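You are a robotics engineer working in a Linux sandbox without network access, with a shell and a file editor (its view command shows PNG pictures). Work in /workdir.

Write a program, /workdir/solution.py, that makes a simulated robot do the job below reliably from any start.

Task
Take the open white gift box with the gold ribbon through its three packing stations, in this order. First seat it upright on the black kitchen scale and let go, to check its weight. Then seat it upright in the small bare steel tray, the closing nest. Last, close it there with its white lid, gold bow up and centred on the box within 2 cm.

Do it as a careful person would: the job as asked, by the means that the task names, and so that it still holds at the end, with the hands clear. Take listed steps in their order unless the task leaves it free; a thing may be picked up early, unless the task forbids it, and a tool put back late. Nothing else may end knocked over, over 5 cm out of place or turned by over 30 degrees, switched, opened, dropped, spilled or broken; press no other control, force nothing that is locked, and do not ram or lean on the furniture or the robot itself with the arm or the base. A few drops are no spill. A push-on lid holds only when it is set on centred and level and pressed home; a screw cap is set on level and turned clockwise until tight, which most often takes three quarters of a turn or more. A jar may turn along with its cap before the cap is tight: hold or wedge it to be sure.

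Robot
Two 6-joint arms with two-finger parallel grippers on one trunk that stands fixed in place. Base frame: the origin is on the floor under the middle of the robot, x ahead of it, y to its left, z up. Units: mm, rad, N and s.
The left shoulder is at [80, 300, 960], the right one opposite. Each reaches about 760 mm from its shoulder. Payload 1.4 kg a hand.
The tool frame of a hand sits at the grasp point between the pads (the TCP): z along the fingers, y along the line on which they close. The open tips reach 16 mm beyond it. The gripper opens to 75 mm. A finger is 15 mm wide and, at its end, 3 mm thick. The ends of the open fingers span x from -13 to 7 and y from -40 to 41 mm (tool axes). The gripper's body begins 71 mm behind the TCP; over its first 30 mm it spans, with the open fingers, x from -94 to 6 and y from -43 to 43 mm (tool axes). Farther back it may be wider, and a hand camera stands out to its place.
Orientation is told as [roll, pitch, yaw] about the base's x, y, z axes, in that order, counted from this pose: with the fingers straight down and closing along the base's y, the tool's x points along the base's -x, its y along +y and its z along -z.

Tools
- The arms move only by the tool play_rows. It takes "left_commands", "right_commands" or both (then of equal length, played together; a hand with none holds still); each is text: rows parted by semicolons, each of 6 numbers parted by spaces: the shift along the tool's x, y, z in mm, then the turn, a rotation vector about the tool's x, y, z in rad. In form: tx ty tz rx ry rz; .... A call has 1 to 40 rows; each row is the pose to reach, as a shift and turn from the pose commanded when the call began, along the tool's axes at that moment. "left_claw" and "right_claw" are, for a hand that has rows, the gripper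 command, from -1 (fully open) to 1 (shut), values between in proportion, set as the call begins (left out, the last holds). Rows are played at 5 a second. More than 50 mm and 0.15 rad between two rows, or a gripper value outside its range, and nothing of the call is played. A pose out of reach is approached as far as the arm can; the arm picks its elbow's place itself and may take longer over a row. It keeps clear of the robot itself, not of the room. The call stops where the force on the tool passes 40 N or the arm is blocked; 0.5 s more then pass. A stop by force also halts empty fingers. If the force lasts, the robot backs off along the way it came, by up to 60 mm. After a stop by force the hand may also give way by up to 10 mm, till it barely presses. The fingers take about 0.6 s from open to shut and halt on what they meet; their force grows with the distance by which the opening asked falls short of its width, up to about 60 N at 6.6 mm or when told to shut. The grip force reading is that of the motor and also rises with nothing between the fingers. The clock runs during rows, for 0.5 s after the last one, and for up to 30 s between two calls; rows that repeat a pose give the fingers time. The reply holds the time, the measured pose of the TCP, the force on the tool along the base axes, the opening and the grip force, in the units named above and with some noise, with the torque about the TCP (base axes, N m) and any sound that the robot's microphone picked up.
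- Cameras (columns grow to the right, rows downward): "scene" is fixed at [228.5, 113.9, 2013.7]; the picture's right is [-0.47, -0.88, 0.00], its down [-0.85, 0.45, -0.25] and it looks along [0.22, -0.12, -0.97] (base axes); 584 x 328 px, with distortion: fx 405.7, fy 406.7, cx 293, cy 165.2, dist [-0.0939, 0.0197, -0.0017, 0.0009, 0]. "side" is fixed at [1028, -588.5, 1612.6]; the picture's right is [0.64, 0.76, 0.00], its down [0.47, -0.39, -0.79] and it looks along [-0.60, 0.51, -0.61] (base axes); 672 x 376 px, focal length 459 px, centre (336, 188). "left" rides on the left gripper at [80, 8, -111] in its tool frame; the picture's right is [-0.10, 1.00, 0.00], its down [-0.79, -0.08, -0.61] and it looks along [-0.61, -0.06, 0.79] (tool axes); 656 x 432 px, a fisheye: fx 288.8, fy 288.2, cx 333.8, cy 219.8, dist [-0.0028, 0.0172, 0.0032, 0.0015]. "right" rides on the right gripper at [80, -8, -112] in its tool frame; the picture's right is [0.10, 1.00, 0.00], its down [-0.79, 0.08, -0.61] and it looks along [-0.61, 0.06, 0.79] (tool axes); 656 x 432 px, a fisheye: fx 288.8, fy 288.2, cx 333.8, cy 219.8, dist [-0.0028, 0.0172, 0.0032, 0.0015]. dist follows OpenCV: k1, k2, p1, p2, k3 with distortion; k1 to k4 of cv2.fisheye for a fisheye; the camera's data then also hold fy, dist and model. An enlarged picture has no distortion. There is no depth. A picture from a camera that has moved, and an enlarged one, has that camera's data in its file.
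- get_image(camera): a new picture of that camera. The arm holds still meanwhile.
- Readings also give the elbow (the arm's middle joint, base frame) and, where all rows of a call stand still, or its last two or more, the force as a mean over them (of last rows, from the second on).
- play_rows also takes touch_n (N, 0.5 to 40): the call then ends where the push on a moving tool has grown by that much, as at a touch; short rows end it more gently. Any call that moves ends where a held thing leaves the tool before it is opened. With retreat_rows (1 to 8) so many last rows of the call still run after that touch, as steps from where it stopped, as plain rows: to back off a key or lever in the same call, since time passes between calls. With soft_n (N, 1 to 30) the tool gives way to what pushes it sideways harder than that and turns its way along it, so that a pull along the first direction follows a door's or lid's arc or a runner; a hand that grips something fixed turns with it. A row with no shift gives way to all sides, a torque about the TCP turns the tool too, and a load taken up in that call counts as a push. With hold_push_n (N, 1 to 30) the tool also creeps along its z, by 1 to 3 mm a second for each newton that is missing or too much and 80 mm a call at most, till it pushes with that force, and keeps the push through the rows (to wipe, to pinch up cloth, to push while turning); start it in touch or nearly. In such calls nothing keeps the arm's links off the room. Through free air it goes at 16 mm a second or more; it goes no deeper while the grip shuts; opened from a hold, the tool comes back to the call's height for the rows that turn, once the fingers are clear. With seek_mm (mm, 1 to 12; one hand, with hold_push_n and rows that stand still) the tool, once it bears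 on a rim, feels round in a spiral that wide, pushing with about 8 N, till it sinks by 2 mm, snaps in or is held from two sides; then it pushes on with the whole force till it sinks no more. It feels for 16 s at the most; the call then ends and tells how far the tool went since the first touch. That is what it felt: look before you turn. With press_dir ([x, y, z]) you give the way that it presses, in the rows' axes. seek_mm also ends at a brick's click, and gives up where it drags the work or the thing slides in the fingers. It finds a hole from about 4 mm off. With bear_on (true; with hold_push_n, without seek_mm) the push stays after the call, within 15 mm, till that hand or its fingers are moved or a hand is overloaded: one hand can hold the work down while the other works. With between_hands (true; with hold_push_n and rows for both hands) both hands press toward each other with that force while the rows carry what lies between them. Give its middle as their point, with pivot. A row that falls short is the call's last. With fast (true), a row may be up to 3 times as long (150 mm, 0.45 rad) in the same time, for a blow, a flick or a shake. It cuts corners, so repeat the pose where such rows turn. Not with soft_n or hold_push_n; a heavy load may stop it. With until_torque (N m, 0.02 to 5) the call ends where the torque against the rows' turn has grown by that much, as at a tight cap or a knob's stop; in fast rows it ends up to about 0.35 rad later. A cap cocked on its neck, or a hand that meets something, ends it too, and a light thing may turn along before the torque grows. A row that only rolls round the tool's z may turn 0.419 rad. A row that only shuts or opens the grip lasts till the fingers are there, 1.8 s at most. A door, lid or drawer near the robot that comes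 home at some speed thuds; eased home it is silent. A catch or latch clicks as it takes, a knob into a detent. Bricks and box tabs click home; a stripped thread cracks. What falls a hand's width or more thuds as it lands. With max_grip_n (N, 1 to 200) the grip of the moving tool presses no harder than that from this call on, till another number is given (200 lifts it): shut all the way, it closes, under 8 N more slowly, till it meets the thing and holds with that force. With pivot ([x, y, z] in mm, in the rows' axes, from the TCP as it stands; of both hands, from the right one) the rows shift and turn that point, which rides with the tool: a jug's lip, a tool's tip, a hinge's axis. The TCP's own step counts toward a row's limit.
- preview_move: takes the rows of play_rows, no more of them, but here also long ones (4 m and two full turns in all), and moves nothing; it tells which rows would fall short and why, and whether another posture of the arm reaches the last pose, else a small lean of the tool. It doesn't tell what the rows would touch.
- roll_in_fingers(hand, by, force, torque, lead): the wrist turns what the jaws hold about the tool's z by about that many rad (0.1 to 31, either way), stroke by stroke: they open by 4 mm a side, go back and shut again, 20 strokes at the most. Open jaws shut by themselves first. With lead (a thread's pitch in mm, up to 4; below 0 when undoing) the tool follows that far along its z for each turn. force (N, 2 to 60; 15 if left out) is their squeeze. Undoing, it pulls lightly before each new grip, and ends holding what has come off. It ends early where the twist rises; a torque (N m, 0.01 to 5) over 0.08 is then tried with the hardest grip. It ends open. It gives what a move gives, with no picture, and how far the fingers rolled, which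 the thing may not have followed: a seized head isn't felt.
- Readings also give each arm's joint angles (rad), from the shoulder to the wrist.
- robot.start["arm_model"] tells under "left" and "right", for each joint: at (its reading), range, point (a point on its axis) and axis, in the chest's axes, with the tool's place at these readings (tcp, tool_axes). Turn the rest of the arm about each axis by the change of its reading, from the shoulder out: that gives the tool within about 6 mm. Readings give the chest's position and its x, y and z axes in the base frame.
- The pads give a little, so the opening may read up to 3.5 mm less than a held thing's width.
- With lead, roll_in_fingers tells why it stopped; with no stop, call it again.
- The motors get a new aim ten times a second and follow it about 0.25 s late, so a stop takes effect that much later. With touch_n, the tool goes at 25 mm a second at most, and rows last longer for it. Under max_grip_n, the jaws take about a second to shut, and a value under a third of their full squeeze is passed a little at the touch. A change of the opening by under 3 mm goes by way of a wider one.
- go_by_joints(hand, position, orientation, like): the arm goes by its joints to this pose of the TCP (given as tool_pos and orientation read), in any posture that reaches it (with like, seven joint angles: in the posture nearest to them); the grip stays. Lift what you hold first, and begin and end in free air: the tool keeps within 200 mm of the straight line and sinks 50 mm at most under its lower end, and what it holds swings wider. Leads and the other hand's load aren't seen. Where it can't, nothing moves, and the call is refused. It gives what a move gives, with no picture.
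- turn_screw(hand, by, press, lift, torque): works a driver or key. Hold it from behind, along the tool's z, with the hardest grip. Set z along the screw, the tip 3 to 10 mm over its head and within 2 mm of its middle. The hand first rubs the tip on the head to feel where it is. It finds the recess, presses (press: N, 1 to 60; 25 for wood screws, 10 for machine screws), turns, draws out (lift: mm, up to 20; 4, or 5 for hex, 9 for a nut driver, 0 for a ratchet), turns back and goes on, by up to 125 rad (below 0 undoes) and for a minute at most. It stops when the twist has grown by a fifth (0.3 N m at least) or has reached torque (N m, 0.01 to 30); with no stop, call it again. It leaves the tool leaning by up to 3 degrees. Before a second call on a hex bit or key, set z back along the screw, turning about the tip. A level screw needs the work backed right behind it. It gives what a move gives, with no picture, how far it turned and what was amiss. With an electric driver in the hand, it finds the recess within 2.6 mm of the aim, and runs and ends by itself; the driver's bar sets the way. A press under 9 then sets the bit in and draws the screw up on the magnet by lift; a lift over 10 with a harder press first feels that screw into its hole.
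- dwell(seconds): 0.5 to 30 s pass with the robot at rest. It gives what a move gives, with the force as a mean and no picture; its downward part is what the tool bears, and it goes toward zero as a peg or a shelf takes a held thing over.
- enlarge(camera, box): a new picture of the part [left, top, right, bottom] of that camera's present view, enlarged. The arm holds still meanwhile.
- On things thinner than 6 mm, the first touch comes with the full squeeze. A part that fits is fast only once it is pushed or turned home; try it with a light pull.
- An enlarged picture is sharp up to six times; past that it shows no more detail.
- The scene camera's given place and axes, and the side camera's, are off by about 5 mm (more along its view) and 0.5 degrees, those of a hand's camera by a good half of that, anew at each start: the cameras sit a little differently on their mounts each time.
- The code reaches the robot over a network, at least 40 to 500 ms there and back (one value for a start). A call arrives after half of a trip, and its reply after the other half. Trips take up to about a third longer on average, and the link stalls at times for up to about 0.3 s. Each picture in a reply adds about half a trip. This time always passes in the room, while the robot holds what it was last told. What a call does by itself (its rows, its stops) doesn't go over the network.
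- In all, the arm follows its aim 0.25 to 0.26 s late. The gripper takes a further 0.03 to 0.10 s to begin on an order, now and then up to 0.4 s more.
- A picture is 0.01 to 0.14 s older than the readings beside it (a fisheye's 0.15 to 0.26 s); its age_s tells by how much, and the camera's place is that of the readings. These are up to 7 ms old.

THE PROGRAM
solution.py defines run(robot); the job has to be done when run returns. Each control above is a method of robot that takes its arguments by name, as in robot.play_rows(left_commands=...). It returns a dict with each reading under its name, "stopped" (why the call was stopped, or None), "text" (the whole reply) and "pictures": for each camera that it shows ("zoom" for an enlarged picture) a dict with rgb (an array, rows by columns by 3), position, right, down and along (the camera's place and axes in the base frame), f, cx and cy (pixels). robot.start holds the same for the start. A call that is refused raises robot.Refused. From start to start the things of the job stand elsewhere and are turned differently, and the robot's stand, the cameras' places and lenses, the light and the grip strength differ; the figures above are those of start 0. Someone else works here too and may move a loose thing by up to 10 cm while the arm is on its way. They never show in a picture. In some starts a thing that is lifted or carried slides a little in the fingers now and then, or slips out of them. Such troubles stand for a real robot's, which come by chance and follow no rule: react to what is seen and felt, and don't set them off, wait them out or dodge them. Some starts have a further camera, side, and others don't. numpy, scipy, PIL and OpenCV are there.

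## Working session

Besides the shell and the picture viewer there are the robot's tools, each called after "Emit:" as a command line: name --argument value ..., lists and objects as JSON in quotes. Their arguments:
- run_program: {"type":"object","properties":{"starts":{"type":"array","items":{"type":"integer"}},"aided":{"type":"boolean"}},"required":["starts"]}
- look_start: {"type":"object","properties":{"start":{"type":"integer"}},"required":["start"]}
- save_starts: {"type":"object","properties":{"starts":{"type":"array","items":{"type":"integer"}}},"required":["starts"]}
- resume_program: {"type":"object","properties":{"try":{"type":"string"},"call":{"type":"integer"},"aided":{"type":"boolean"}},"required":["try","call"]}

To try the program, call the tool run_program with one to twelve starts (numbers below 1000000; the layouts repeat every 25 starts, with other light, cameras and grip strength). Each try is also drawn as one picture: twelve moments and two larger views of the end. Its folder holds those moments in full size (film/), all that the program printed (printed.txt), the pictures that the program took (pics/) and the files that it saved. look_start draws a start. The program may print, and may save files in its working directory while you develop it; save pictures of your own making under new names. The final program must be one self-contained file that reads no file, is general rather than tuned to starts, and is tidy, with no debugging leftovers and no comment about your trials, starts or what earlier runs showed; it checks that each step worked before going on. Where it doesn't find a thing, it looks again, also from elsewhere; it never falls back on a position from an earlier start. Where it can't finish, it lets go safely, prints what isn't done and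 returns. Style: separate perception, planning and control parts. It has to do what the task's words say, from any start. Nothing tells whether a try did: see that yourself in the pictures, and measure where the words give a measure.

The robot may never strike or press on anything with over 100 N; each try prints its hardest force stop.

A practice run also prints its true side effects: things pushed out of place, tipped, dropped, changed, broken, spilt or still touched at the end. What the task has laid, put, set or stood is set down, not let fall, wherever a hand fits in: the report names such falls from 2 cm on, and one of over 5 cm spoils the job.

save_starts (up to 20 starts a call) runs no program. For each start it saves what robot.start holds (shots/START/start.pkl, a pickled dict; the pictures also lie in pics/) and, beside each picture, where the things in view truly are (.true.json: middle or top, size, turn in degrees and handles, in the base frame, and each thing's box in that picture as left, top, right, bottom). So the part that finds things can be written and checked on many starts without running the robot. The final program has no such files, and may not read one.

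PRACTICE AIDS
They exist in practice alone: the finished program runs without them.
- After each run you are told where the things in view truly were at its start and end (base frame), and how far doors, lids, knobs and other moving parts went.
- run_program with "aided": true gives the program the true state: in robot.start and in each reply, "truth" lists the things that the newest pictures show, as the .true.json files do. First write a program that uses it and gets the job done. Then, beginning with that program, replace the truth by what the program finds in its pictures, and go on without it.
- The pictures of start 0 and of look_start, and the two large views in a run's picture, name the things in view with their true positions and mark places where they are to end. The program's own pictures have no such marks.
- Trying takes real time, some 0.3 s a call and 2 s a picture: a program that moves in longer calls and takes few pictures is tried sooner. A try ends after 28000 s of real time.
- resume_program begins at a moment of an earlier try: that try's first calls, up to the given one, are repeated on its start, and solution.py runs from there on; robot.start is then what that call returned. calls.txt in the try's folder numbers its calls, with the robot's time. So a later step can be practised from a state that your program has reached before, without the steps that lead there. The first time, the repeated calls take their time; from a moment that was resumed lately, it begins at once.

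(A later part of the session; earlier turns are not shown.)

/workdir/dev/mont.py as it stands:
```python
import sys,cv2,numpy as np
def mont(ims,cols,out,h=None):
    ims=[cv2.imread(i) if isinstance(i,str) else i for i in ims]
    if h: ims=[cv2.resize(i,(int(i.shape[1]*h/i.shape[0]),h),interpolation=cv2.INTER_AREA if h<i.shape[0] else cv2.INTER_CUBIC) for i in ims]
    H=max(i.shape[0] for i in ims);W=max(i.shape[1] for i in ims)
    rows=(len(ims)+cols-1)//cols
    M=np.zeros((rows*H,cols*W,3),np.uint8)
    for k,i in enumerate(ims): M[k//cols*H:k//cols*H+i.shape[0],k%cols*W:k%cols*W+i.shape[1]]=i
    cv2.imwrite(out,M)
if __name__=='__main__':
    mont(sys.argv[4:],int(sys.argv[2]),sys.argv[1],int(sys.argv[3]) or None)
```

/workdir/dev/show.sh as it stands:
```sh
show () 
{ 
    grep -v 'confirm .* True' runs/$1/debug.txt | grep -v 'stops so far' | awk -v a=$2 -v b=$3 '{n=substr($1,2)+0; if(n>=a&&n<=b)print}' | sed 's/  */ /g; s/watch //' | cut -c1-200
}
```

```bash
cd /workdir; . dev/show.sh; show 017_start22 125 250 | cut -c1-165
```

```text
[126] sight right lid True tries 1 [0.92]x0 shift [ -2.8 -10.9 -2.8] twist [ 0.8 0.6 -2.2]
[127] moved? lid 76 0.93
[129] sight right lid True tries 9 [0.68]x0 shift [ -4.1 -11.3 -4.8] twist [ 0.5 0.5 -2. ]
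[130] moved? lid 41 1.0
[133] at grasp lid [ 477.2 -441.2 910. ] y100.0 l[0. 0.] off [254.8 435.3] h -75.0 | T ([479.0, -435.0, 936.0], 100.0, 0, 910.0) | lag [-1.6 0.4 2.5] w 74.9 g [ 5. 1
[134] gripped lid [ 477.2 -441.2 910. ] y100.0 l[0. 0.] off [254.8 435.3] h -75.0 | T ([485.0, -434.0, 936.0], 99.0, 0, 910.0) | lag [-0.6 -0.2 2.8] w 16.7 g [ 5. -1
[137] lid [ 481.4 -439. 1060.3] y98.7 l[-0.9 0.6] off [230.4 412.7] h 75.3 [0.93 0.86 0.79 0.95]x1 | T ([483.0, -434.0, 1085.0], 99.0, 0, 1059.0) | lag [-1.9 1.1 1.2
[141] lid [ 509.1 -139.9 1050.1] y-165.1 l[4.6 0. ] off [7.3 0.8] h 65.1 [0.91 0.75 1. 0.94]x3 | T ([513.0, -136.0, 1075.0], -165.0, 6, 1041.0) | lag [-1.8 -2.6 2. ]
[144] lid [ 508.9 -132.4 1034.2] y-164.4 l[ 5.2 -2.8] off [1.3 0.8] h 49.2 [0.88 0.78 0.62 0.93]x2 | T ([511.0, -129.0, 1059.0], -165.0, 6, 1022.0) | lag [-2.2 -2.2 
[147] lid [ 516.3 -118.1 996.6] y-165.5 l[ 2.8 -1. ] off [1.5 1. ] h 11.6 [0.9 0.95 0. 0.62]x1 | T ([520.0, -113.0, 1021.0], -166.0, 3, 990.0) | lag [-1.7 -1.2 -0.1]
[160] TROUBLE the box is not where it was [0.92 0.96 0. 0.3 ]x2
[168] orient left True tries 1 [0.72 0.83 0.82 0.86]x0 shift [ -0.2 -3.8 -11.1] twist [-0.7 3.8 1.7]
[170] sight right lid True tries 1 [0.95 0. 0. 0. ]x0 shift [ -3.6 -11.5 -1.1] twist [ 0.4 -0.2 -1.9]
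[172] sight right lid True tries 1 [0.92]x0 shift [ -2.9 -11.4 -3.2] twist [ 0.7 0.7 -2.2]
[173] moved? lid 77 0.94
[175] sight right lid True tries 1 [0.83]x0 shift [ -4. -11.5 -4.7] twist [ 0.5 0.4 -2. ]
[176] moved? lid 41 1.0
[178] at grasp lid [ 480. -430.9 910. ] y101.3 l[0. 0.] off [249.7 426. ] h -75.0 | T ([482.0, -425.0, 936.0], 101.0, 0, 910.0) | lag [-0.7 -0.1 3. ] w 74.9 g [ 5. 1
[179] gripped lid [ 480. -430.9 910. ] y101.3 l[0. 0.] off [249.7 426. ] h -75.0 | T ([486.0, -424.0, 936.0], 101.0, 0, 910.0) | lag [ 0.2 -0.6 2.9] w 16.7 g [ 4. 1.
[182] lid [ 481.8 -428.8 1060.5] y100.0 l[-0.8 0.9] off [226.7 402.7] h 75.5 [0.93 0.86 0.79 0.96]x1 | T ([484.0, -424.0, 1085.0], 101.0, 0, 1059.0) | lag [-1.4 0.4 
[186] lid [ 512.9 -137. 1048.6] y-164.9 l[4.9 0.1] off [8.4 1.3] h 63.6 [0.91 0.81 1. 0.95]x3 | T ([517.0, -133.0, 1073.0], -165.0, 6, 1039.0) | lag [-1.5 -2.2 1.8] 
[189] lid [ 510.3 -131.7 1035.7] y-164.9 l[ 4.7 -2.8] off [1.3 0.4] h 50.7 [0.95 0.85 0.75 0.94]x4 | T ([513.0, -128.0, 1061.0], -165.0, 6, 1024.0) | lag [-1.8 -2.4 
[192] lid [ 518. -117.4 995.8] y-165.8 l[ 3.1 -0.9] off [1.1 1.3] h 10.8 [0.88 0.9 0.2 0.55]x2 | T ([522.0, -113.0, 1020.0], -166.0, 3, 989.0) | lag [-1. -2. -0.3] w
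[204] TROUBLE the box is not where it was [0.92 0.96 0. 0.35]x3
[212] orient left True tries 1 [0.88 0.78 0.83 0.83]x0 shift [ 0.2 -3.5 -10.7] twist [-0.7 3.9 1.6]
[214] sight right lid True tries 1 [0.95 0. 0. 0. ]x0 shift [ -3.8 -12.1 -2.6] twist [ 0.5 -0.2 -2.2]
[216] sight right lid True tries 1 [0.93]x0 shift [ -2.9 -11.4 -2.8] twist [ 0.8 0.5 -2.2]
[217] moved? lid 78 0.94
[219] sight right lid True tries 1 [0.81]x0 shift [ -4. -11.7 -4.4] twist [ 0.6 0.4 -2. ]
[220] moved? lid 43 1.0
[221] at grasp lid [ 479.7 -421.1 910. ] y102.6 l[0. 0.] off [247.6 416. ] h -75.0 | T ([482.0, -415.0, 936.0], 102.0, 0, 910.0) | lag [0.8 1.1 6.2] w 74.9 g [ 5. 1.
[222] gripped lid [ 479.7 -421.1 910. ] y102.6 l[0. 0.] off [247.6 416. ] h -75.0 | T ([484.0, -414.0, 936.0], 101.0, 0, 910.0) | lag [0.7 0.3 3.4] w 16.7 g [ 5. 2. 
[225] lid [ 480.5 -420.6 1059. ] y101.8 l[-1.1 1. ] off [225.6 394. ] h 74.0 [0.93 0.79 0.9 0.95]x1 | T ([483.0, -415.0, 1084.0], 101.0, 0, 1058.0) | lag [-0.3 0.4 0
[229] lid [ 512.2 -137.3 1049.1] y-165.8 l[5. 0.2] off [7.4 0.8] h 64.1 [0.9 0.75 1. 0.94]x3 | T ([517.0, -134.0, 1074.0], -166.0, 6, 1040.0) | lag [-2. -3.1 1.6] w 
[232] lid [ 511.5 -129.8 1034.2] y-165.1 l[ 4.6 -2.7] off [1.1 0.5] h 49.2 [0.92 0.82 0.75 0.93]x1 | T ([514.0, -126.0, 1059.0], -165.0, 6, 1023.0) | lag [-1.7 -2.4 
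[235] lid [ 519.3 -116. 997.8] y-165.5 l[ 3.2 -1. ] off [1.3 0.8] h 12.8 [0.86 0.95 0.2 0.52]x2 | T ([523.0, -111.0, 1022.0], -166.0, 4, 990.0) | lag [-0.7 -2.4 0.5]
[238] lid [ 520.4 -116.1 986.6] y-165.3 l[ 0.1 -0.5] off [1.1 1. ] h 1.6 [0.89 0.96 0. 0.38]x2 | T ([525.0, -110.0, 1011.0], -166.0, 1, 984.0) | lag [ 0.1 -0.9 6.5] 
[244] done lid [ 520.9 -116. 986.5] y-165.3 l[-0.1 0.1] off [1. 0.7] h 1.5 [0.87 0.96 0.75 0.45]x1 | T ([525.0, -110.0, 1011.0], -166.0, 0, 985.0) | lag [ 1.2 0.2 -1
[245] real time 881
```

```bash
cd /workdir; ls runs/017_start22/ | grep -E 'fit_(14[5-9]|15[0-2]|23[6-9])'; ls runs/017_start18 | grep -E 'fit_(16[4-9]|150|151)'; python3 dev/mont.py v/m.png 2 420 runs/017_start22/fit_149.jpg runs/017_start22/fit_150.jpg runs/017_start18/fit_166.jpg runs/017_start18/fit_167.jpg
```

```text
fit_146.jpg
fit_147.jpg
fit_149.jpg
fit_150.jpg
fit_237.jpg
fit_238.jpg
fit_150.jpg
fit_151.jpg
fit_164.jpg
fit_166.jpg
fit_167.jpg
```

```bash
cd /workdir; cat src/e_world.py
```

```text
# ================================================================ perception: the bench

class Trouble(Exception):
    """A step did not work out."""


# What each portable thing may stand on, and how far its foot then is above that one's foot.
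SUPPORTS = {
    'box': {'scale': SCALE_TOP, 'tray': TRAY_FLOOR},
    'lid': {'box': BOX_HEIGHT - LID_OVERLAP, 'scale': SCALE_TOP, 'tray': TRAY_FLOOR},
}
LEVEL = 1.8 * DEG
ARM_DOUBT = (15.0, 4 * DEG)

# How much of a thing's outline a close-up confirms at the pose found, and that close-up.
Finding = namedtuple('Finding', 'share frame view')


def flat(shift, turning):
    """The doubt of a thing that stands level."""
    return (shift, shift, 0), (0, 0, turning)


def leanings(name, frame, angles=(4 * DEG, 11 * DEG)):
    """Guesses for a thing that is not level: one side propped up, or all of it."""
    top = frame @ pose(position=UP * KINDS[name].height)
    yield shifted(frame, UP * {'box': TRAY_RIM - TRAY_FLOOR, 'lid': LID_OVERLAP}[name])
    for angle in angles:
        for axis in SIDES:
            yield top @ pose(turn(axis * angle), UP * BOX_HALF * angle) \
                @ pose(position=-UP * KINDS[name].height)


class World:
    """Where the things are, in the frame that the scene camera gives to the bench."""

    def __init__(self, robot, arms):
        self.robot, self.arms = robot, arms
        self.scene = Body(camera_pose(robot.start['pictures']['scene']))
        self.things, self.close_ups, self.homes = {}, {}, {}
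        self.calibrated = False

    def __getitem__(self, name):
        return self.things[name]

    def solids(self, but=()):
        return [solid for name, thing in self.things.items() if name not in but
                for solid in thing_solids(name, thing.pose)]

    def hidden(self, view, thing, points):
        """Which of a thing's points lie behind another thing, the bow or an arm."""
        eye = view.camera.pose[:3, 3]
        own = [name for name, kind in KINDS.items() if kind.edges is thing.edges]
        things = self.solids(but=own + ['scale'])
        if own == ['lid']:
            things += thing_solids('lid', thing.pose)[1:]
        arms = [solid for arm in self.arms.values() for solid in arm.solids]
        return behind(things, eye, points, 1.5) | behind(arms, eye, points, 5)

    def fit(self, pairs, reach_mm):
        return fit(pairs, reach_mm, self.hidden)

    # ---- pictures

    def camera(self, name):
        """The named camera, where it is believed to be now."""
        if name in self.arms:
            return Body(self.arms[name].tool @ self.arms[name].mount)
        return self.scene if name == 'scene' else Body(camera_pose(self.robot.start['pictures'][name]))

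    def picture(self, name):
        return View(self.robot.get_image(camera=name)['pictures'][name], self.camera(name))

    def enlarged(self, name, solids, border):
        """A sharp picture of the place that the solids take up, or None if it is out of view."""
        lens = View(self.robot.start['pictures'][name], self.camera(name))
        corners = np.stack(np.meshgrid(*[(0, 1)] * 3), axis=-1).reshape(-1, 3)
        pixels = lens.project(np.vstack([
            carry_points(s.frame, s.low - border + corners * (s.high - s.low + 2 * border))
            for s in solids]))
        pixels = np.clip(pixels[pixels[:, 0] > -1e3], 0, lens.size)
        if len(pixels) == 0 or np.ptp(pixels, axis=0).min() < 15:
            return None
        box = [round(float(v), 1) for v in (*pixels.min(axis=0), *pixels.max(axis=0))]
        return View(self.robot.enlarge(camera=name, box=box)['pictures']['zoom'], lens.camera)

    # ---- things at rest

    def base_under(self, name, position):
        """What the thing would stand on there; None for the bench."""
        for base in SUPPORTS.get(name, {}):
            if base in self.things:
                local = carry_points(inverse(self[base].pose), position)
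                if np.all(np.abs(local[:2]) < KINDS[base].half):
                    return base
        return None

    def floor_under(self, name, position):
        base = self.base_under(name, position)
        return BENCH_Z if base is None else self[base].pose[2, 3] + SUPPORTS[name][base]

    def stood(self, name, frame):
        """The pose set level on what lies under it."""
        return upright(*frame[:2, 3], self.floor_under(name, frame[:3, 3]), yaw_of(frame))

    def place(self, view, name, guess, reach_mm, lean):
        """Fit a thing near guess, level or free to lean. Gives its share of outline and its pose."""
        height_doubt = 5 * lean if self.calibrated else 15
        thing = Body(guess, (reach_mm, reach_mm, height_doubt), np.array([8 * lean, 8 * lean, 5]) * DEG,
                     KINDS[name].edges)
        self.fit([(view, thing)], reach_mm)
        thing.expect(settle_symmetry(view, name, thing.pose), thing.doubt[:3], thing.doubt[3:])
        return self.fit([(view, thing)], 2)[0] * has_its_look(view, name, thing.pose), thing.pose

    def examine(self, name, guess, reach_mm):
        """Look closely from above for a thing at rest near guess."""
        level = self.stood(name, guess)
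        view = self.enlarged('scene', thing_solids(name, level), max(reach_mm, 20))
        if view is None:
            return Finding(0, guess, None)
        share, frame = self.place(view, name, level, reach_mm, lean=False)
        if share < 0.9:
            farther = self.place(view, name, level, 2.5 * reach_mm, lean=False)
            if farther[0] > share + 0.05:
                share, frame = farther
        if share < 0.85 and name in SUPPORTS and self.calibrated:
            leaning = max((self.place(view, name, option, 10, lean=True)
                           for option in leanings(name, frame if share > 0.4 else level)),
                          key=lambda outcome: outcome[0])
            if leaning[0] > max(share + 0.1, 0.7):
                share, frame = leaning
        return Finding(share, frame, view)

    def guesses(self, name, overview):
        """Where a thing may be, and within what reach: where it was, then where the overview shows its like."""
        if overview is None:
            if name in self.things:
                yield self[name].pose, 10
            overview = self.picture('scene')
        floors = [BENCH_Z] + [self[base].pose[2, 3] + rise for base, rise in
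                              SUPPORTS.get(name, {}).items() if base in self.things and rise > 10]
        options = [(score, guess) for floor in floors for score, guess in candidates(overview, name, floor)
                   if score > 0.1 and abs(self.floor_under(name, guess[:3, 3]) - floor) < 20]
        for _, guess in sorted(options, key=lambda option: -option[0])[:4]:
            yield guess, 12 if overview.camera is self.scene else 28

    def look_for(self, name, overview=None):
        """Bring a thing's pose up to date, from above or from an overview. Tells whether it was seen."""
        best = Finding(0.6, None, None)
        for guess, reach_mm in self.guesses(name, overview):
            finding = self.examine(name, guess, reach_mm)
            if finding.share > best.share + 0.05 * (best.view is not None):
                best = finding
            if best.share > 0.8:
                break
        if best.view is None:
            return False
        self.things[name], self.close_ups[name] = Body(best.frame, edges=KINDS[name].edges), best.view
        if tilt_of(best.frame) < LEVEL and self.base_under(name, best.frame[:3, 3]) in (None, 'scale'):
            self.homes[name] = self.stood(name, best.frame)
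        return True

    def has_moved(self, name):
        """Whether the view from above, as far as the arms leave it free, shows a thing to be gone."""
        view = self.enlarged('scene', thing_solids(name, self[name].pose), 20)
        matches = [] if view is None else match_thing(view, self[name], 2, self.hidden)
        hits = [hit for match in matches for hit in confirmed(match)]
        debug_moved(name, hits)
        return len(hits) > 25 and np.mean(hits) < 0.55

    def calibrate(self):
        """Work out from the things' known sizes how the scene camera stands to the bench."""
        self.scene.expect(self.scene.pose, (3, 3, 12), 0.5 * DEG)
        for name, thing in self.things.items():
            thing.expect(self.stood(name, thing.pose), *flat(30, 3 * DEG))
        self.fit([(self.close_ups[name], thing) for name, thing in self.things.items()], 10)
        for body in (self.scene, *self.things.values()):
            body.fix()
        self.calibrated = True

    # ---- hand cameras

    def locate_camera(self, pairs, shift, turning, judge, looseness=0):
        """Fit the first pair's camera, and its thing if loose, trying several turns of the camera.

        Gives the best fit's shares of outline, as judge rates them, and its camera's and thing's poses."""
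        view, thing = pairs[0]
        camera, camera_guess, thing_guess = view.camera, view.camera.pose, thing.pose
        best, best_merit = (0, camera_guess, thing_guess), 0
        for pitch, yaw in [(0, 0)] + [(a, b) for a in (-1, 0, 1) for b in (-1, 0, 1) if a or b]:
            camera.expect(camera_guess, shift, turning)
            camera.pose = camera_guess @ pose(turn(np.array([pitch, yaw, 0]) * 1.25 * turning))
            thing.expect(thing_guess, looseness, looseness * DEG)
            shares = self.fit(pairs, min(2.5 * shift, 25))
            likely = np.all(np.abs(difference(camera.pose, camera_guess)) < 2.6 * camera.doubt)
            if likely and judge(shares) + sum(shares) > best_merit:
                best, best_merit = (judge(shares), camera.pose, thing.pose), judge(shares) + sum(shares)
                debug_shares(shares, looseness)
            if best[0] > 0.78:
                break
        camera.expect(camera_guess)
        thing.expect(thing_guess)
        return best

    def orient(self, arm):
        """Learn the arm's true pose from its view of all the things. Tells whether it could."""
        view = self.picture(arm.side)
        share, camera, _ = self.locate_camera([(view, thing) for thing in self.things.values()],
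                                              *ARM_DOUBT, lambda shares: np.mean(sorted(shares)[-2:]))
        if share > 0.55:
            arm.learn(camera @ inverse(arm.mount))
        return share > 0.55

    def sight(self, arm, name, doubt=None):
        """Learn the arm's true pose from its view of a thing at rest. Tells whether that was in place.

        With no doubt given, the other things serve as landmarks, and the thing may turn out to lean."""
        view, thing = self.picture(arm.side), self[name]
        pairs = [(view, thing)] + [(view, t) for t in self.things.values() if not doubt and t is not thing]
        share, camera, _ = self.locate_camera(pairs, *(doubt or ARM_DOUBT), lambda shares: shares[0])
        leans = tilt_of(thing.pose) > LEVEL
        if not doubt and (leans or share < 0.72):
            loose_share, loose_camera, frame = self.locate_camera(
                pairs + [(self.close_ups[name], thing)], *ARM_DOUBT,
                lambda shares: shares[0] * (shares[-1] > 0.6), looseness=8)
            if loose_share > max(share + 0.12 * (not leans), 0.6):
                share, camera = loose_share, loose_camera
                thing.expect(frame)
        if share > 0.6:
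            arm.learn(camera @ inverse(arm.mount))
        return share > 0.6

    # ---- things on the move

    def follow(self, view, support, rider):
        """Follow a support that may have slid a little, and take the thing that stands on it along."""
        before = support.pose
        support.expect(before, *flat(5, 2 * DEG))
        share = self.fit([(view, support)], 7)[0]
        support.expect(support.pose if share > 0.6 else before)
        rider.expect(support.pose @ inverse(before) @ rider.pose)

    def track(self, name, guess, base, watcher, reach_mm):
        """Fit a thing, free in all axes, and the base it is meant for, from above and from the side.

        Tells for each of the two whether it was seen."""
        thing, under = self[name], self[base]
        thing.expect(guess)
        solids = thing_solids(name, guess) + thing_solids(base, under.pose)
        views = [self.enlarged(camera, solids, reach_mm / 2) for camera in ('scene', watcher.side)]
        if None in views:
            return False, False
        at_rest, support = [under], self.base_under(base, under.pose[:3, 3])
        if support:
            self.follow(views[0], self[support], under)
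            at_rest.append(self[support])
        under_guess = under.pose
        best = Tracker(self, name, views, at_rest, reach_mm).best()
        debug_shares(best.shares, best.tries)
        covered = base == 'box' and best.thing[2, 3] < under_guess[2, 3] + BOX_HEIGHT
        seen = best.shares[0] > 0.3 and best.shares[1] > 0.5, max(best.shares[2:]) > (0.35 if covered else 0.58)
        thing.expect(best.thing if seen[0] else guess)
        under.expect(best.base if seen[1] else under_guess)
        if all(seen):
            watcher.learn(best.camera @ inverse(watcher.mount))
        return seen


# shares: of the thing from above and from the side, then of the base; the rest are fitted poses.
Outcome = namedtuple('Outcome', 'merit shares thing base camera tries')


class Tracker:
    """Competing fits of a moving thing and its base to a view from above and one from the side."""

    def __init__(self, world, name, views, at_rest, reach_mm):
        self.world, self.name, self.reach_mm = world, name, reach_mm
        self.thing, self.base, self.camera = world[name], at_rest[0], views[1].camera
        self.guess, self.base_guess, self.camera_guess = self.thing.pose, self.base.pose, self.camera.pose
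        self.pairs = [(view, body) for body in (self.thing, self.base) for view in views]
        self.unclaimed = [(view.without(at_rest, 3.5), self.thing) for view in views]
        self.outcomes = []

    def attempt(self, start, reach_mm, side_first=False, base_doubt=0.7):
        """Close in from start without the edges of the things at rest, then settle on all edges."""
        doubt = max(reach_mm, self.reach_mm)
        self.thing.expect(start, doubt, min(doubt, 14) * 0.6 * DEG)
        self.base.expect(self.base_guess, *flat(base_doubt, base_doubt * 0.5 * DEG))
        self.camera.expect(self.camera_guess, 0.5, 0.1 * DEG)
        self.world.fit(self.unclaimed[side_first:] + self.pairs[2:], reach_mm)
        shares = self.world.fit(self.pairs, 2)
        surprise = np.linalg.norm(self.thing.pose[:3, 3] - self.guess[:3, 3]) / (self.reach_mm / 2)
        merit = evidence(self.pairs, self.world.hidden) - 3 * np.log1p(surprise ** 2) - 0.5 * base_doubt
        self.outcomes.append(Outcome(merit, shares, self.thing.pose, self.base.pose, self.camera.pose, len(self.outcomes) + 1))

    def leader(self):
        return max(self.outcomes, key=lambda outcome: outcome.merit)

    def convinces(self, above, aside):
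        shares = self.leader().shares
        return shares[0] > above and shares[1] > aside and max(shares[2:]) > 0.7

    def best(self):
        """Try the likely starts, and the unlikely ones only while no fit convinces."""
        guess, reach = self.guess, self.reach_mm
        farther = unit((guess[:3, 3] - self.camera_guess[:3, 3]) * (1, 1, 0)) * reach
        for start in ((guess, reach), (guess, reach, True), (shifted(guess, farther), reach),
                      (guess, 30), (guess, 25, False, 10)):
            self.attempt(*start)
            if self.convinces(0.75, 0.85):
                return self.leader()
        self.attempt(self.leader().thing, 8)
        for start in (shifted(guess, -12 * UP), *leanings(self.name, guess, (12 * DEG,))):
            if min(self.leader().shares[0] + 0.25, self.leader().shares[1]) > 0.72:
                break
            self.attempt(start, 14)
        return self.leader()
```

View /workdir/v/m.png

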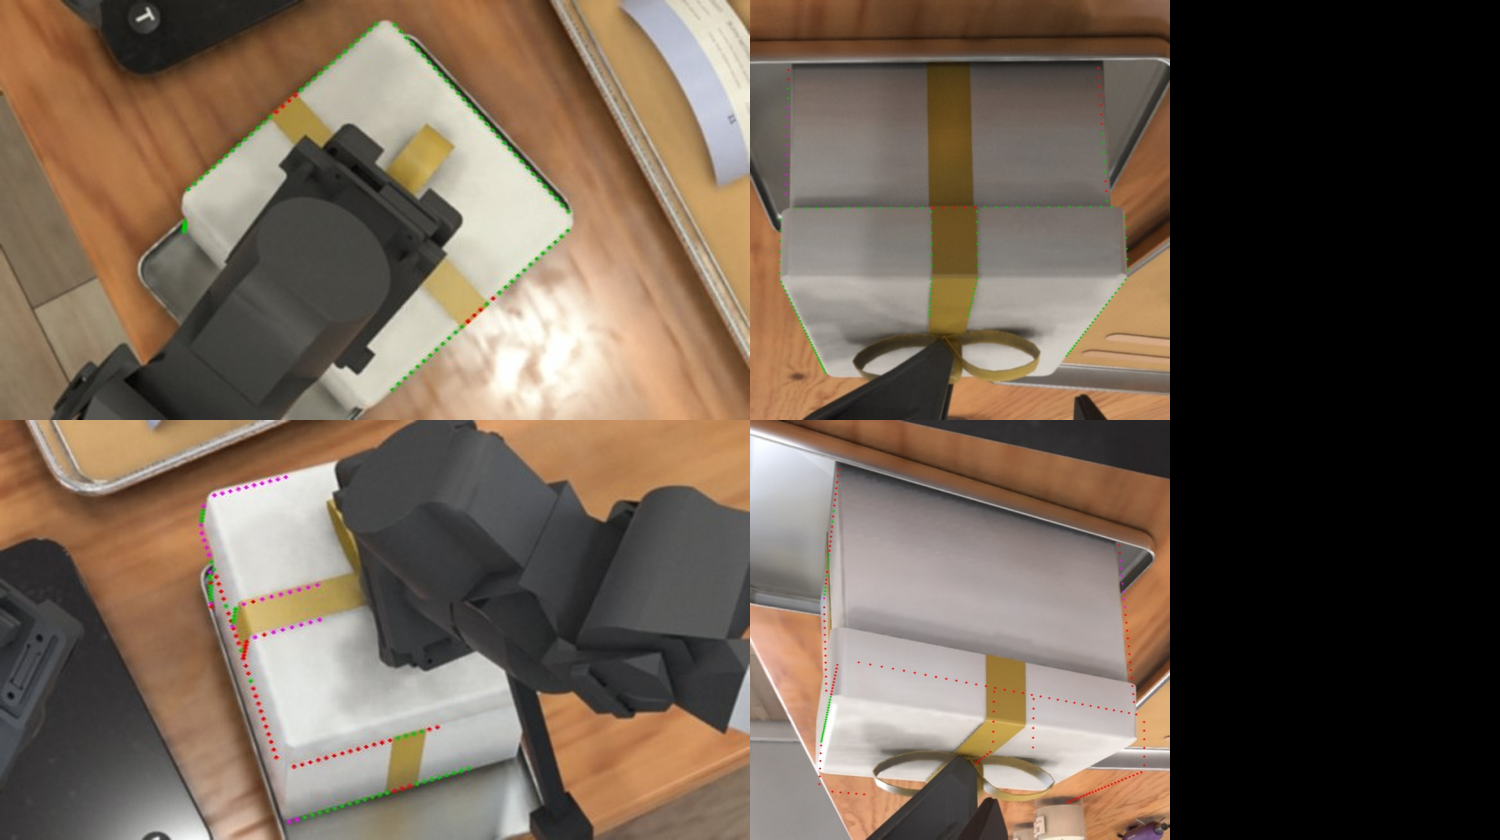

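```bash
cd /workdir; cp -r src v/src_017; cat src/a_head.py src/b_percept.py
```

```text
"""Pack a gift box: weigh it on the scale, seat it in the steel tray, close it with its lid.

Parts: geometry, perception (models of the things fitted to picture edges), planning (grasps
and look-outs that the arms reach), control (closed-loop arm moves) and the job itself.
Units are mm, rad and N; a pose is a 4 x 4 matrix in the base frame.
"""
from collections import namedtuple
from contextlib import suppress
from copy import copy
from itertools import product

import cv2
import numpy as np
from scipy.spatial.transform import Rotation

DEG = np.pi / 180
UP = np.array([0.0, 0.0, 1.0])

# The bench and the things on it. A thing's origin is the middle of its foot.
BENCH_Z = 910.0
BENCH_AREA = ((330.0, 800.0), (-680.0, 680.0))
BOX_HALF, BOX_FOOT_HALF, BOX_HEIGHT, BOX_WALL = 65.2, 64.5, 97.0, 2.6
LID_HALF, LID_SKIRT, LID_CORNER, RIBBON_HALF = 69.5, 27.4, 6.0, 9.0
BOW_TURN, BOW_TOP = 7 * DEG, 52.0
LID_OVERLAP = 26.0
TRAY_HALF, TRAY_RIM, TRAY_FLOOR = (99.7, 69.8), 10.5, 4.0
SCALE_HALF, SCALE_TOP, SCALE_ROUNDING, PAN_AHEAD = (109.8, 84.8), 18.0, 3.0, 18.0


# ================================================================ geometry

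def pose(rotation=np.eye(3), position=(0, 0, 0)):
    result = np.eye(4)
    result[:3, :3], result[:3, 3] = rotation, position
    return result


def turn(vector):
    return Rotation.from_rotvec(vector).as_matrix()


def turn_vector(rotation):
    return Rotation.from_matrix(rotation).as_rotvec()


def inverse(frame):
    return pose(frame[:3, :3].T, -frame[:3, :3].T @ frame[:3, 3])


def carry_points(frame, points):
    return np.asarray(points, float) @ frame[:3, :3].T + frame[:3, 3]


def upright(x, y, z, yaw):
    return pose(turn(UP * yaw), (x, y, z))


def shifted(frame, shift):
    return pose(frame[:3, :3], frame[:3, 3] + shift)


def nudged(frame, step):
    """The frame shifted by step[:3] and turned about its own origin by step[3:] (base axes)."""
    return pose(turn(step[3:]) @ frame[:3, :3], frame[:3, 3] + step[:3])


def difference(goal, frame):
    """The step that nudges frame to goal."""
    return np.r_[goal[:3, 3] - frame[:3, 3], turn_vector(goal[:3, :3] @ frame[:3, :3].T)]


def yaw_of(frame):
    return np.arctan2(frame[1, 0], frame[0, 0])


def tilt_of(frame):
    return np.arccos(np.clip(frame[2, 2], -1, 1))


def wrap(angle, period=2 * np.pi):
    return (angle + period / 2) % period - period / 2


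def unit(vectors):
    return vectors / np.maximum(np.linalg.norm(vectors, axis=-1, keepdims=True), 1e-9)


# ================================================================ perception: pictures

def camera_pose(picture):
    axes = np.column_stack([picture['right'], picture['down'], picture['along']])
    return pose(Rotation.from_matrix(axes).as_matrix(), picture['position'])


class Body:
    """A camera or a thing whose pose is estimated; doubt is the spread of the guess per axis."""

    def __init__(self, guess, shift=0.0, turning=0.0, edges=None):
        self.edges = edges
        self.expect(guess, shift, turning)

    def expect(self, guess, shift=0.0, turning=0.0):
        self.pose, self.guess = guess.copy(), guess.copy()
        self.doubt = np.r_[np.broadcast_to(shift, 3), np.broadcast_to(turning, 3)].astype(float)
        self.spread = self.doubt.copy()

    def fix(self):
        self.expect(self.pose)


class View:
    """A picture with its lens; camera is the Body that says where it was taken from."""

    def __init__(self, picture, camera):
        self.camera = camera
        self.rgb = cv2.GaussianBlur(np.asarray(picture['rgb'], np.float32), (0, 0), 0.7)
        self.size = np.array(self.rgb.shape[1::-1])
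        self.focal = np.array([picture['f'], picture.get('fy', picture['f'])])
        self.centre = np.array([picture['cx'], picture['cy']]) - 0.5
        self.model, self.dist = picture.get('model'), picture.get('dist')
        self.free = np.ones(self.rgb.shape[:2], np.uint8)

    def project(self, points):
        """Pixels of base-frame points; far outside the picture for points it cannot see."""
        local = carry_points(inverse(self.camera.pose), points)
        aside = np.maximum(np.hypot(local[..., 0], local[..., 1]), 1e-9)
        angle = np.arctan2(aside, local[..., 2])
        if self.model == 'fisheye':
            radius = angle * (1 + sum(k * angle ** (2 * i + 2) for i, k in enumerate(self.dist)))
            flat = local[..., :2] * (radius / aside)[..., None]
            seen = angle < 64 * DEG
        else:
            flat = local[..., :2] / np.maximum(local[..., 2:], 1e-3)
            seen = angle < (58 if self.model == 'radial' else 80) * DEG
            if self.model == 'radial':
                k1, k2, p1, p2, k3 = self.dist
                x, y = flat[..., 0], flat[..., 1]
                r2 = x * x + y * y
                gain = 1 + r2 * (k1 + r2 * (k2 + r2 * k3))
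                flat = np.stack([x * gain + 2 * p1 * x * y + p2 * (r2 + 2 * x * x),
                                 y * gain + p1 * (r2 + 2 * y * y) + 2 * p2 * x * y], axis=-1)
        return np.where(seen[..., None], flat * self.focal + self.centre, -1e4)

    def shows(self, pixels, margin=2):
        return np.all((pixels >= margin) & (pixels <= self.size - 1 - margin), axis=-1)

    def without(self, things, width_mm):
        """The same view, in which the edges of these things are on offer to no other."""
        view, eye = copy(self), self.camera.pose[:3, 3]
        view.free = self.free.copy()
        for thing in things:
            width = max(round(width_mm * self.focal[0] / np.linalg.norm(thing.pose[:3, 3] - eye)), 2)
            for edge in thing.edges(carry_points(inverse(thing.pose), eye)):
                ends = self.project(carry_points(thing.pose, [edge.start, edge.end]))
                if ends.min() > -1e3:
                    cv2.line(view.free, *np.rint(ends).astype(int).tolist(), 0, width)
        return view

    def offers(self, pixels):
        """At which of a two-dimensional array of pixels an edge may be looked for."""
        return self.shows(pixels) * cv2.remap(self.free, pixels.astype(np.float32), None, cv2.INTER_NEAREST)

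    def sample(self, pixels):
        """Colours at a two-dimensional array of pixels."""
        return cv2.remap(self.rgb, pixels.astype(np.float32), None, cv2.INTER_LINEAR,
                         borderMode=cv2.BORDER_REPLICATE)


def ramp(value, zero, one):
    return np.clip((value - zero) / (one - zero), 0, 1)


def warmth(rgb):
    """About 0 for white, grey and black, 0.9 for the wood and more for gold."""
    return np.log((rgb[..., 0] + 12) / (rgb[..., 2] + 12))


def goldness(rgb):
    red, green, blue = np.moveaxis(rgb + 12, -1, 0)
    return ramp(np.log(green / blue) - 1.3 * np.log(red / green), 0.2, 0.45)


# ================================================================ perception: shapes

# A straight edge in its thing's frame; inside is a point on the side that has the named look.
Edge = namedtuple('Edge', 'start end inside look')
SIDES = [np.array(d, float) for d in ((1, 0, 0), (0, 1, 0), (-1, 0, 0), (0, -1, 0))]


def side_edge(out, distance, half_length, height, inside, look):
    middle, along = out * distance + UP * height, np.cross(UP, out) * half_length
    return Edge(middle - along, middle + along, np.asarray(inside, float), look)


def box_edges(eye):
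    """The box's outline and the inner edge of its near rim, as seen from eye."""
    middle = UP * BOX_HEIGHT / 2
    facing = [eye @ out > BOX_HALF for out in SIDES]
    edges = []
    for k, out in enumerate(SIDES):
        reach = BOX_HALF - 4
        if facing[k]:
            edges.append(side_edge(out, BOX_FOOT_HALF, reach, 0, middle, 'white'))
        if eye[2] < BOX_HEIGHT:
            if facing[k]:
                edges.append(side_edge(out, BOX_HALF, reach, BOX_HEIGHT, middle, 'white'))
        elif facing[k]:
            edges.append(side_edge(out, BOX_HALF - BOX_WALL, reach, BOX_HEIGHT,
                                   out * 2 * BOX_HALF + UP * BOX_HEIGHT, 'rim'))
        else:
            edges.append(side_edge(out, BOX_HALF, reach, BOX_HEIGHT, middle, 'white'))
        if facing[k] != facing[(k + 1) % 4]:
            corner = out + SIDES[(k + 1) % 4]
            edges.append(Edge(corner * BOX_FOOT_HALF + UP * 4,
                              corner * BOX_HALF + UP * (BOX_HEIGHT - 4), middle, 'white'))
    return edges


def lid_edges(eye):
    """The lid's outline and the borders of the flat ribbon, which runs along its y."""
    middle = UP * LID_SKIRT / 2
    facing = [eye @ out > LID_HALF for out in SIDES]
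    edges = []
    for k, out in enumerate(SIDES):
        reach = LID_HALF - LID_CORNER - 1
        if facing[k]:
            edges.append(side_edge(out, LID_HALF, reach, 0, middle, 'white'))
        if facing[k] == (eye[2] < LID_SKIRT):
            edges.append(side_edge(out, LID_HALF - 0.3, reach, LID_SKIRT - 0.3, middle, 'white'))
        if facing[k] != facing[(k + 1) % 4]:
            hub = (out + SIDES[(k + 1) % 4]) * (LID_HALF - LID_CORNER)
            across = unit(np.cross(UP, eye - hub))
            foot = hub + across * LID_CORNER * np.sign(across @ hub)
            edges.append(Edge(foot + UP * 2, foot + UP * (LID_SKIRT - 3), middle, 'white'))
    for y in (-1, 1):
        for x in (-RIBBON_HALF, RIBBON_HALF):
            top = LID_SKIRT + 0.5
            if eye[2] > top + 10:
                edges.append(Edge(np.array([x, y * 28, top]), np.array([x, y * 66, top]),
                                  np.array([0, y * 47, top]), 'gold'))
            if eye[1] * y > LID_HALF + 20:
                face = y * (LID_HALF + 0.5)
                edges.append(Edge(np.array([x, face, 2]), np.array([x, face, LID_SKIRT - 3]),
                                  np.array([0, face, LID_SKIRT / 2]), 'gold'))
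    return edges


def tray_edges(eye):
    return [side_edge(out, TRAY_HALF[k % 2], TRAY_HALF[1 - k % 2] - 12, TRAY_RIM, UP * TRAY_RIM, 'steel')
            for k, out in enumerate(SIDES)]


def scale_edges(eye):
    """The outline of the scale's rounded rim, but not where the dark underside shows below it."""
    edges = []
    for k, out in enumerate(SIDES):
        hub, hub_z = SCALE_HALF[k % 2] - SCALE_ROUNDING, SCALE_TOP - SCALE_ROUNDING
        slant = np.arctan2(eye @ out - hub, eye[2] - hub_z)
        if slant < 42 * DEG:
            edges.append(side_edge(out, hub + SCALE_ROUNDING * np.cos(slant), SCALE_HALF[1 - k % 2] - 18,
                                   hub_z - SCALE_ROUNDING * np.sin(slant), UP * hub_z, 'dark'))
    return edges


# ================================================================ perception: fitting edges

# Points of an edge, the pixels where it was found (weight 0: not found), and which of the
# points lie white on white, where an edge may well not show.
Match = namedtuple('Match', 'view thing points pixels normals weights blank')


def paleness(rgb):
    return ramp(warmth(rgb), 0.55, 0.35) * ramp(rgb[..., 1], 50, 80)


def edge_strength(profiles, look):
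    """How much each place on colour profiles (inside first) looks like an edge of that kind."""
    def at(step):
        return profiles[:, 3 + step:profiles.shape[1] - 3 + step]

    def fall(measure):
        return measure(at(-1)) - measure(at(1))

    inner, outer = at(-3), at(3)
    blue_fall = fall(lambda rgb: rgb[..., 2])
    if look == 'white':
        return np.maximum(blue_fall, -0.5 * blue_fall * ramp(warmth(outer), 0.45, 0.3)) * paleness(inner)
    if look == 'rim':
        return np.maximum(blue_fall, 0) * paleness(inner)
    if look == 'gold':
        return np.maximum(-blue_fall, 0) * goldness(inner) * ramp(warmth(outer), 0.55, 0.35)
    if look == 'dark':
        return np.maximum(-fall(lambda rgb: rgb[..., 0]), 0) * ramp(warmth(inner), 0.6, 0.4)
    return np.maximum(-fall(lambda rgb: rgb[..., 0] - rgb[..., 2]), 0) \
        * ramp(warmth(outer) - warmth(inner), 0.05, 0.25)


def best_line(strength, reach):
    """Offsets along the straight line that gathers most edge strength, sample by sample."""
    count, width = strength.shape
    share = np.linspace(-0.5, 0.5, count)
    slants = np.arange(-reach, reach + 1)[:, None] * min(1.0, count / 12)
    lines = np.arange(width)[None, :, None] + (slants * share)[:, None, :]
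    padded = np.pad(np.sqrt(strength), ((0, 0), (reach, reach)))
    score = padded[np.arange(count), np.rint(lines).astype(int) + reach].sum(axis=2)
    score *= 1 - 0.3 * ((np.arange(width) - reach) / reach) ** 2
    score *= 1 - 0.2 * (slants / reach) ** 2
    return lines[np.unravel_index(score.argmax(), score.shape)]


def match_edge(view, thing, edge, reach_mm, hidden):
    """Where the picture shows the edge, within reach_mm of where it is expected."""
    count = int(np.clip(np.linalg.norm(edge.end - edge.start) / 4, 6, 32))
    points = edge.start + np.linspace(0, 1, count)[:, None] * (edge.end - edge.start)
    placed = carry_points(thing.pose, points)
    pixels = view.project(placed)
    tangents = unit(view.project(placed + unit(placed[-1] - placed[0])) - pixels)
    normals = tangents[:, ::-1] * (1, -1)
    inward = unit(carry_points(thing.pose, edge.inside) - placed)
    normals *= -np.sign(np.sum((view.project(placed + inward) - pixels) * normals))
    usable = view.shows(pixels, 4)
    if hidden is not None:
        usable &= ~hidden(view, thing, placed)
    if usable.sum() < 4 or np.ptp(pixels[usable], axis=0).max() < 6:
        return None
    scale = view.focal[0] / np.linalg.norm(placed - view.camera.pose[:3, 3], axis=1).mean()
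    reach = int(np.clip(np.ceil(reach_mm * scale), 3, 70))
    lanes = pixels[:, None] + np.arange(-reach - 3, reach + 4)[:, None] * normals[:, None]
    profiles = np.mean([view.sample(lanes + k * tangents[:, None]) for k in (-2, -1, 0, 1, 2)], 0)
    strength = edge_strength(profiles, edge.look) * view.offers(lanes[:, 3:-3]) * usable[:, None]
    line = best_line(strength, reach)
    rows = np.arange(count)
    peak = np.argmax(strength * (np.abs(np.arange(2 * reach + 1) - line[:, None]) < 1.8), axis=1)
    peak = np.clip(peak, 1, 2 * reach - 1)
    before, top, after = (strength[rows, peak + k] for k in (-1, 0, 1))
    found = (top > 7) & (top >= before) & (top >= after) & (np.abs(peak - line) < 1.8)
    offset = peak - reach + 0.5 * (after - before) / np.maximum(2 * top - before - after, 1e-3)
    noise = np.hypot(0.5, 0.25 * scale)
    weights = found * ramp(top, 0, 25) * (found.sum() >= 4) / (noise ** 2 * 4)
    seen = pixels + (offset * found)[:, None] * normals
    blank = paleness(profiles[:, [reach, reach + 6]]).min(axis=1) > 0.5
    return Match(view, thing, *(column[usable] for column in (points, seen, normals, weights, blank)))


def match_thing(view, thing, reach_mm, hidden=None):
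    eye = carry_points(inverse(thing.pose), view.camera.pose[:3, 3])
    matches = (match_edge(view, thing, edge, reach_mm, hidden) for edge in thing.edges(eye))
    return [match for match in matches if match is not None]


def misfit(match):
    """Pixel errors of a match, their change per mm that a point moves, and the points."""
    placed = carry_points(match.thing.pose, match.points)
    pixels = match.view.project(placed + np.vstack([np.zeros(3), 0.1 * np.eye(3)])[:, None])
    across = np.sum((pixels - match.pixels) * match.normals, axis=2)
    return across[0], (across[1:] - across[0]).T / 0.1, placed


def adjust(matches, tolerance_mm):
    """One robust least-squares step on all the doubtful cameras and things of the matches."""
    bodies = list({id(b): b for m in matches for b in (m.view.camera, m.thing)
                   if b.doubt.any()}.values())
    if not bodies:
        return
    doubt = np.maximum(np.concatenate([b.doubt for b in bodies]), 1e-7)
    normal = np.diag(doubt ** -2.0)
    pull = np.concatenate([difference(b.guess, b.pose) for b in bodies]) / doubt ** 2
    for match in matches:
        error, slope, placed = misfit(match)
        limit = np.maximum(tolerance_mm * np.linalg.norm(slope, axis=1), 0.7)
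        weights = match.weights / (1 + (error / limit) ** 2) ** 2
        jacobian = np.zeros((len(error), len(doubt)))
        for k, body in enumerate(bodies):
            sign = (body is match.thing) - (body is match.view.camera)
            jacobian[:, 6 * k:6 * k + 6] = sign * np.c_[
                slope, np.cross(placed - body.pose[:3, 3], slope)]
        normal += jacobian.T @ (jacobian * weights[:, None])
        pull -= jacobian.T @ (weights * error)
    covariance = np.linalg.inv(normal * np.outer(doubt, doubt)) * np.outer(doubt, doubt)
    steps, spreads = (covariance @ pull).reshape(-1, 6), np.sqrt(np.diag(covariance)).reshape(-1, 6)
    for body, step, spread in zip(bodies, steps, spreads):
        body.pose, body.spread = nudged(body.pose, step), spread


def fit(pairs, reach_mm, hidden=None):
    """Fit (view, thing) pairs, coarse to fine. Gives each pair's share of confirmed outline."""
    reaches = [reach_mm]
    while reaches[-1] > 2:
        reaches.append(max(reaches[-1] * 0.55, 2))
    for reach in reaches + [2]:
        groups = [match_thing(view, thing, reach, hidden) for view, thing in pairs]
        for tolerance in (1.0, 0.6, 0.35):
            adjust([match for group in groups for match in group], tolerance * reach)
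    return [support(group) for group in groups]


def confirmed(match):
    """Which of a match's points the picture shows where they should be."""
    error, slope, _ = misfit(match)
    return (np.abs(error) < np.maximum(1.2 * np.linalg.norm(slope, axis=1), 1.0)) & (match.weights > 0)


def support(matches):
    hits = total = 0
    for match in matches:
        near = confirmed(match)
        hits += near.sum()
        total += len(near) - 0.5 * np.sum(match.blank & ~near)
    return hits / max(total, 40)


def evidence(pairs, hidden):
    """How many outline points the pictures confirm, less those that they deny."""
    total = 0
    for match in (match for view, thing in pairs for match in match_thing(view, thing, 2, hidden)):
        total += np.where(confirmed(match), 1, np.where(match.blank, -0.3, -1)).sum()
    return total
```

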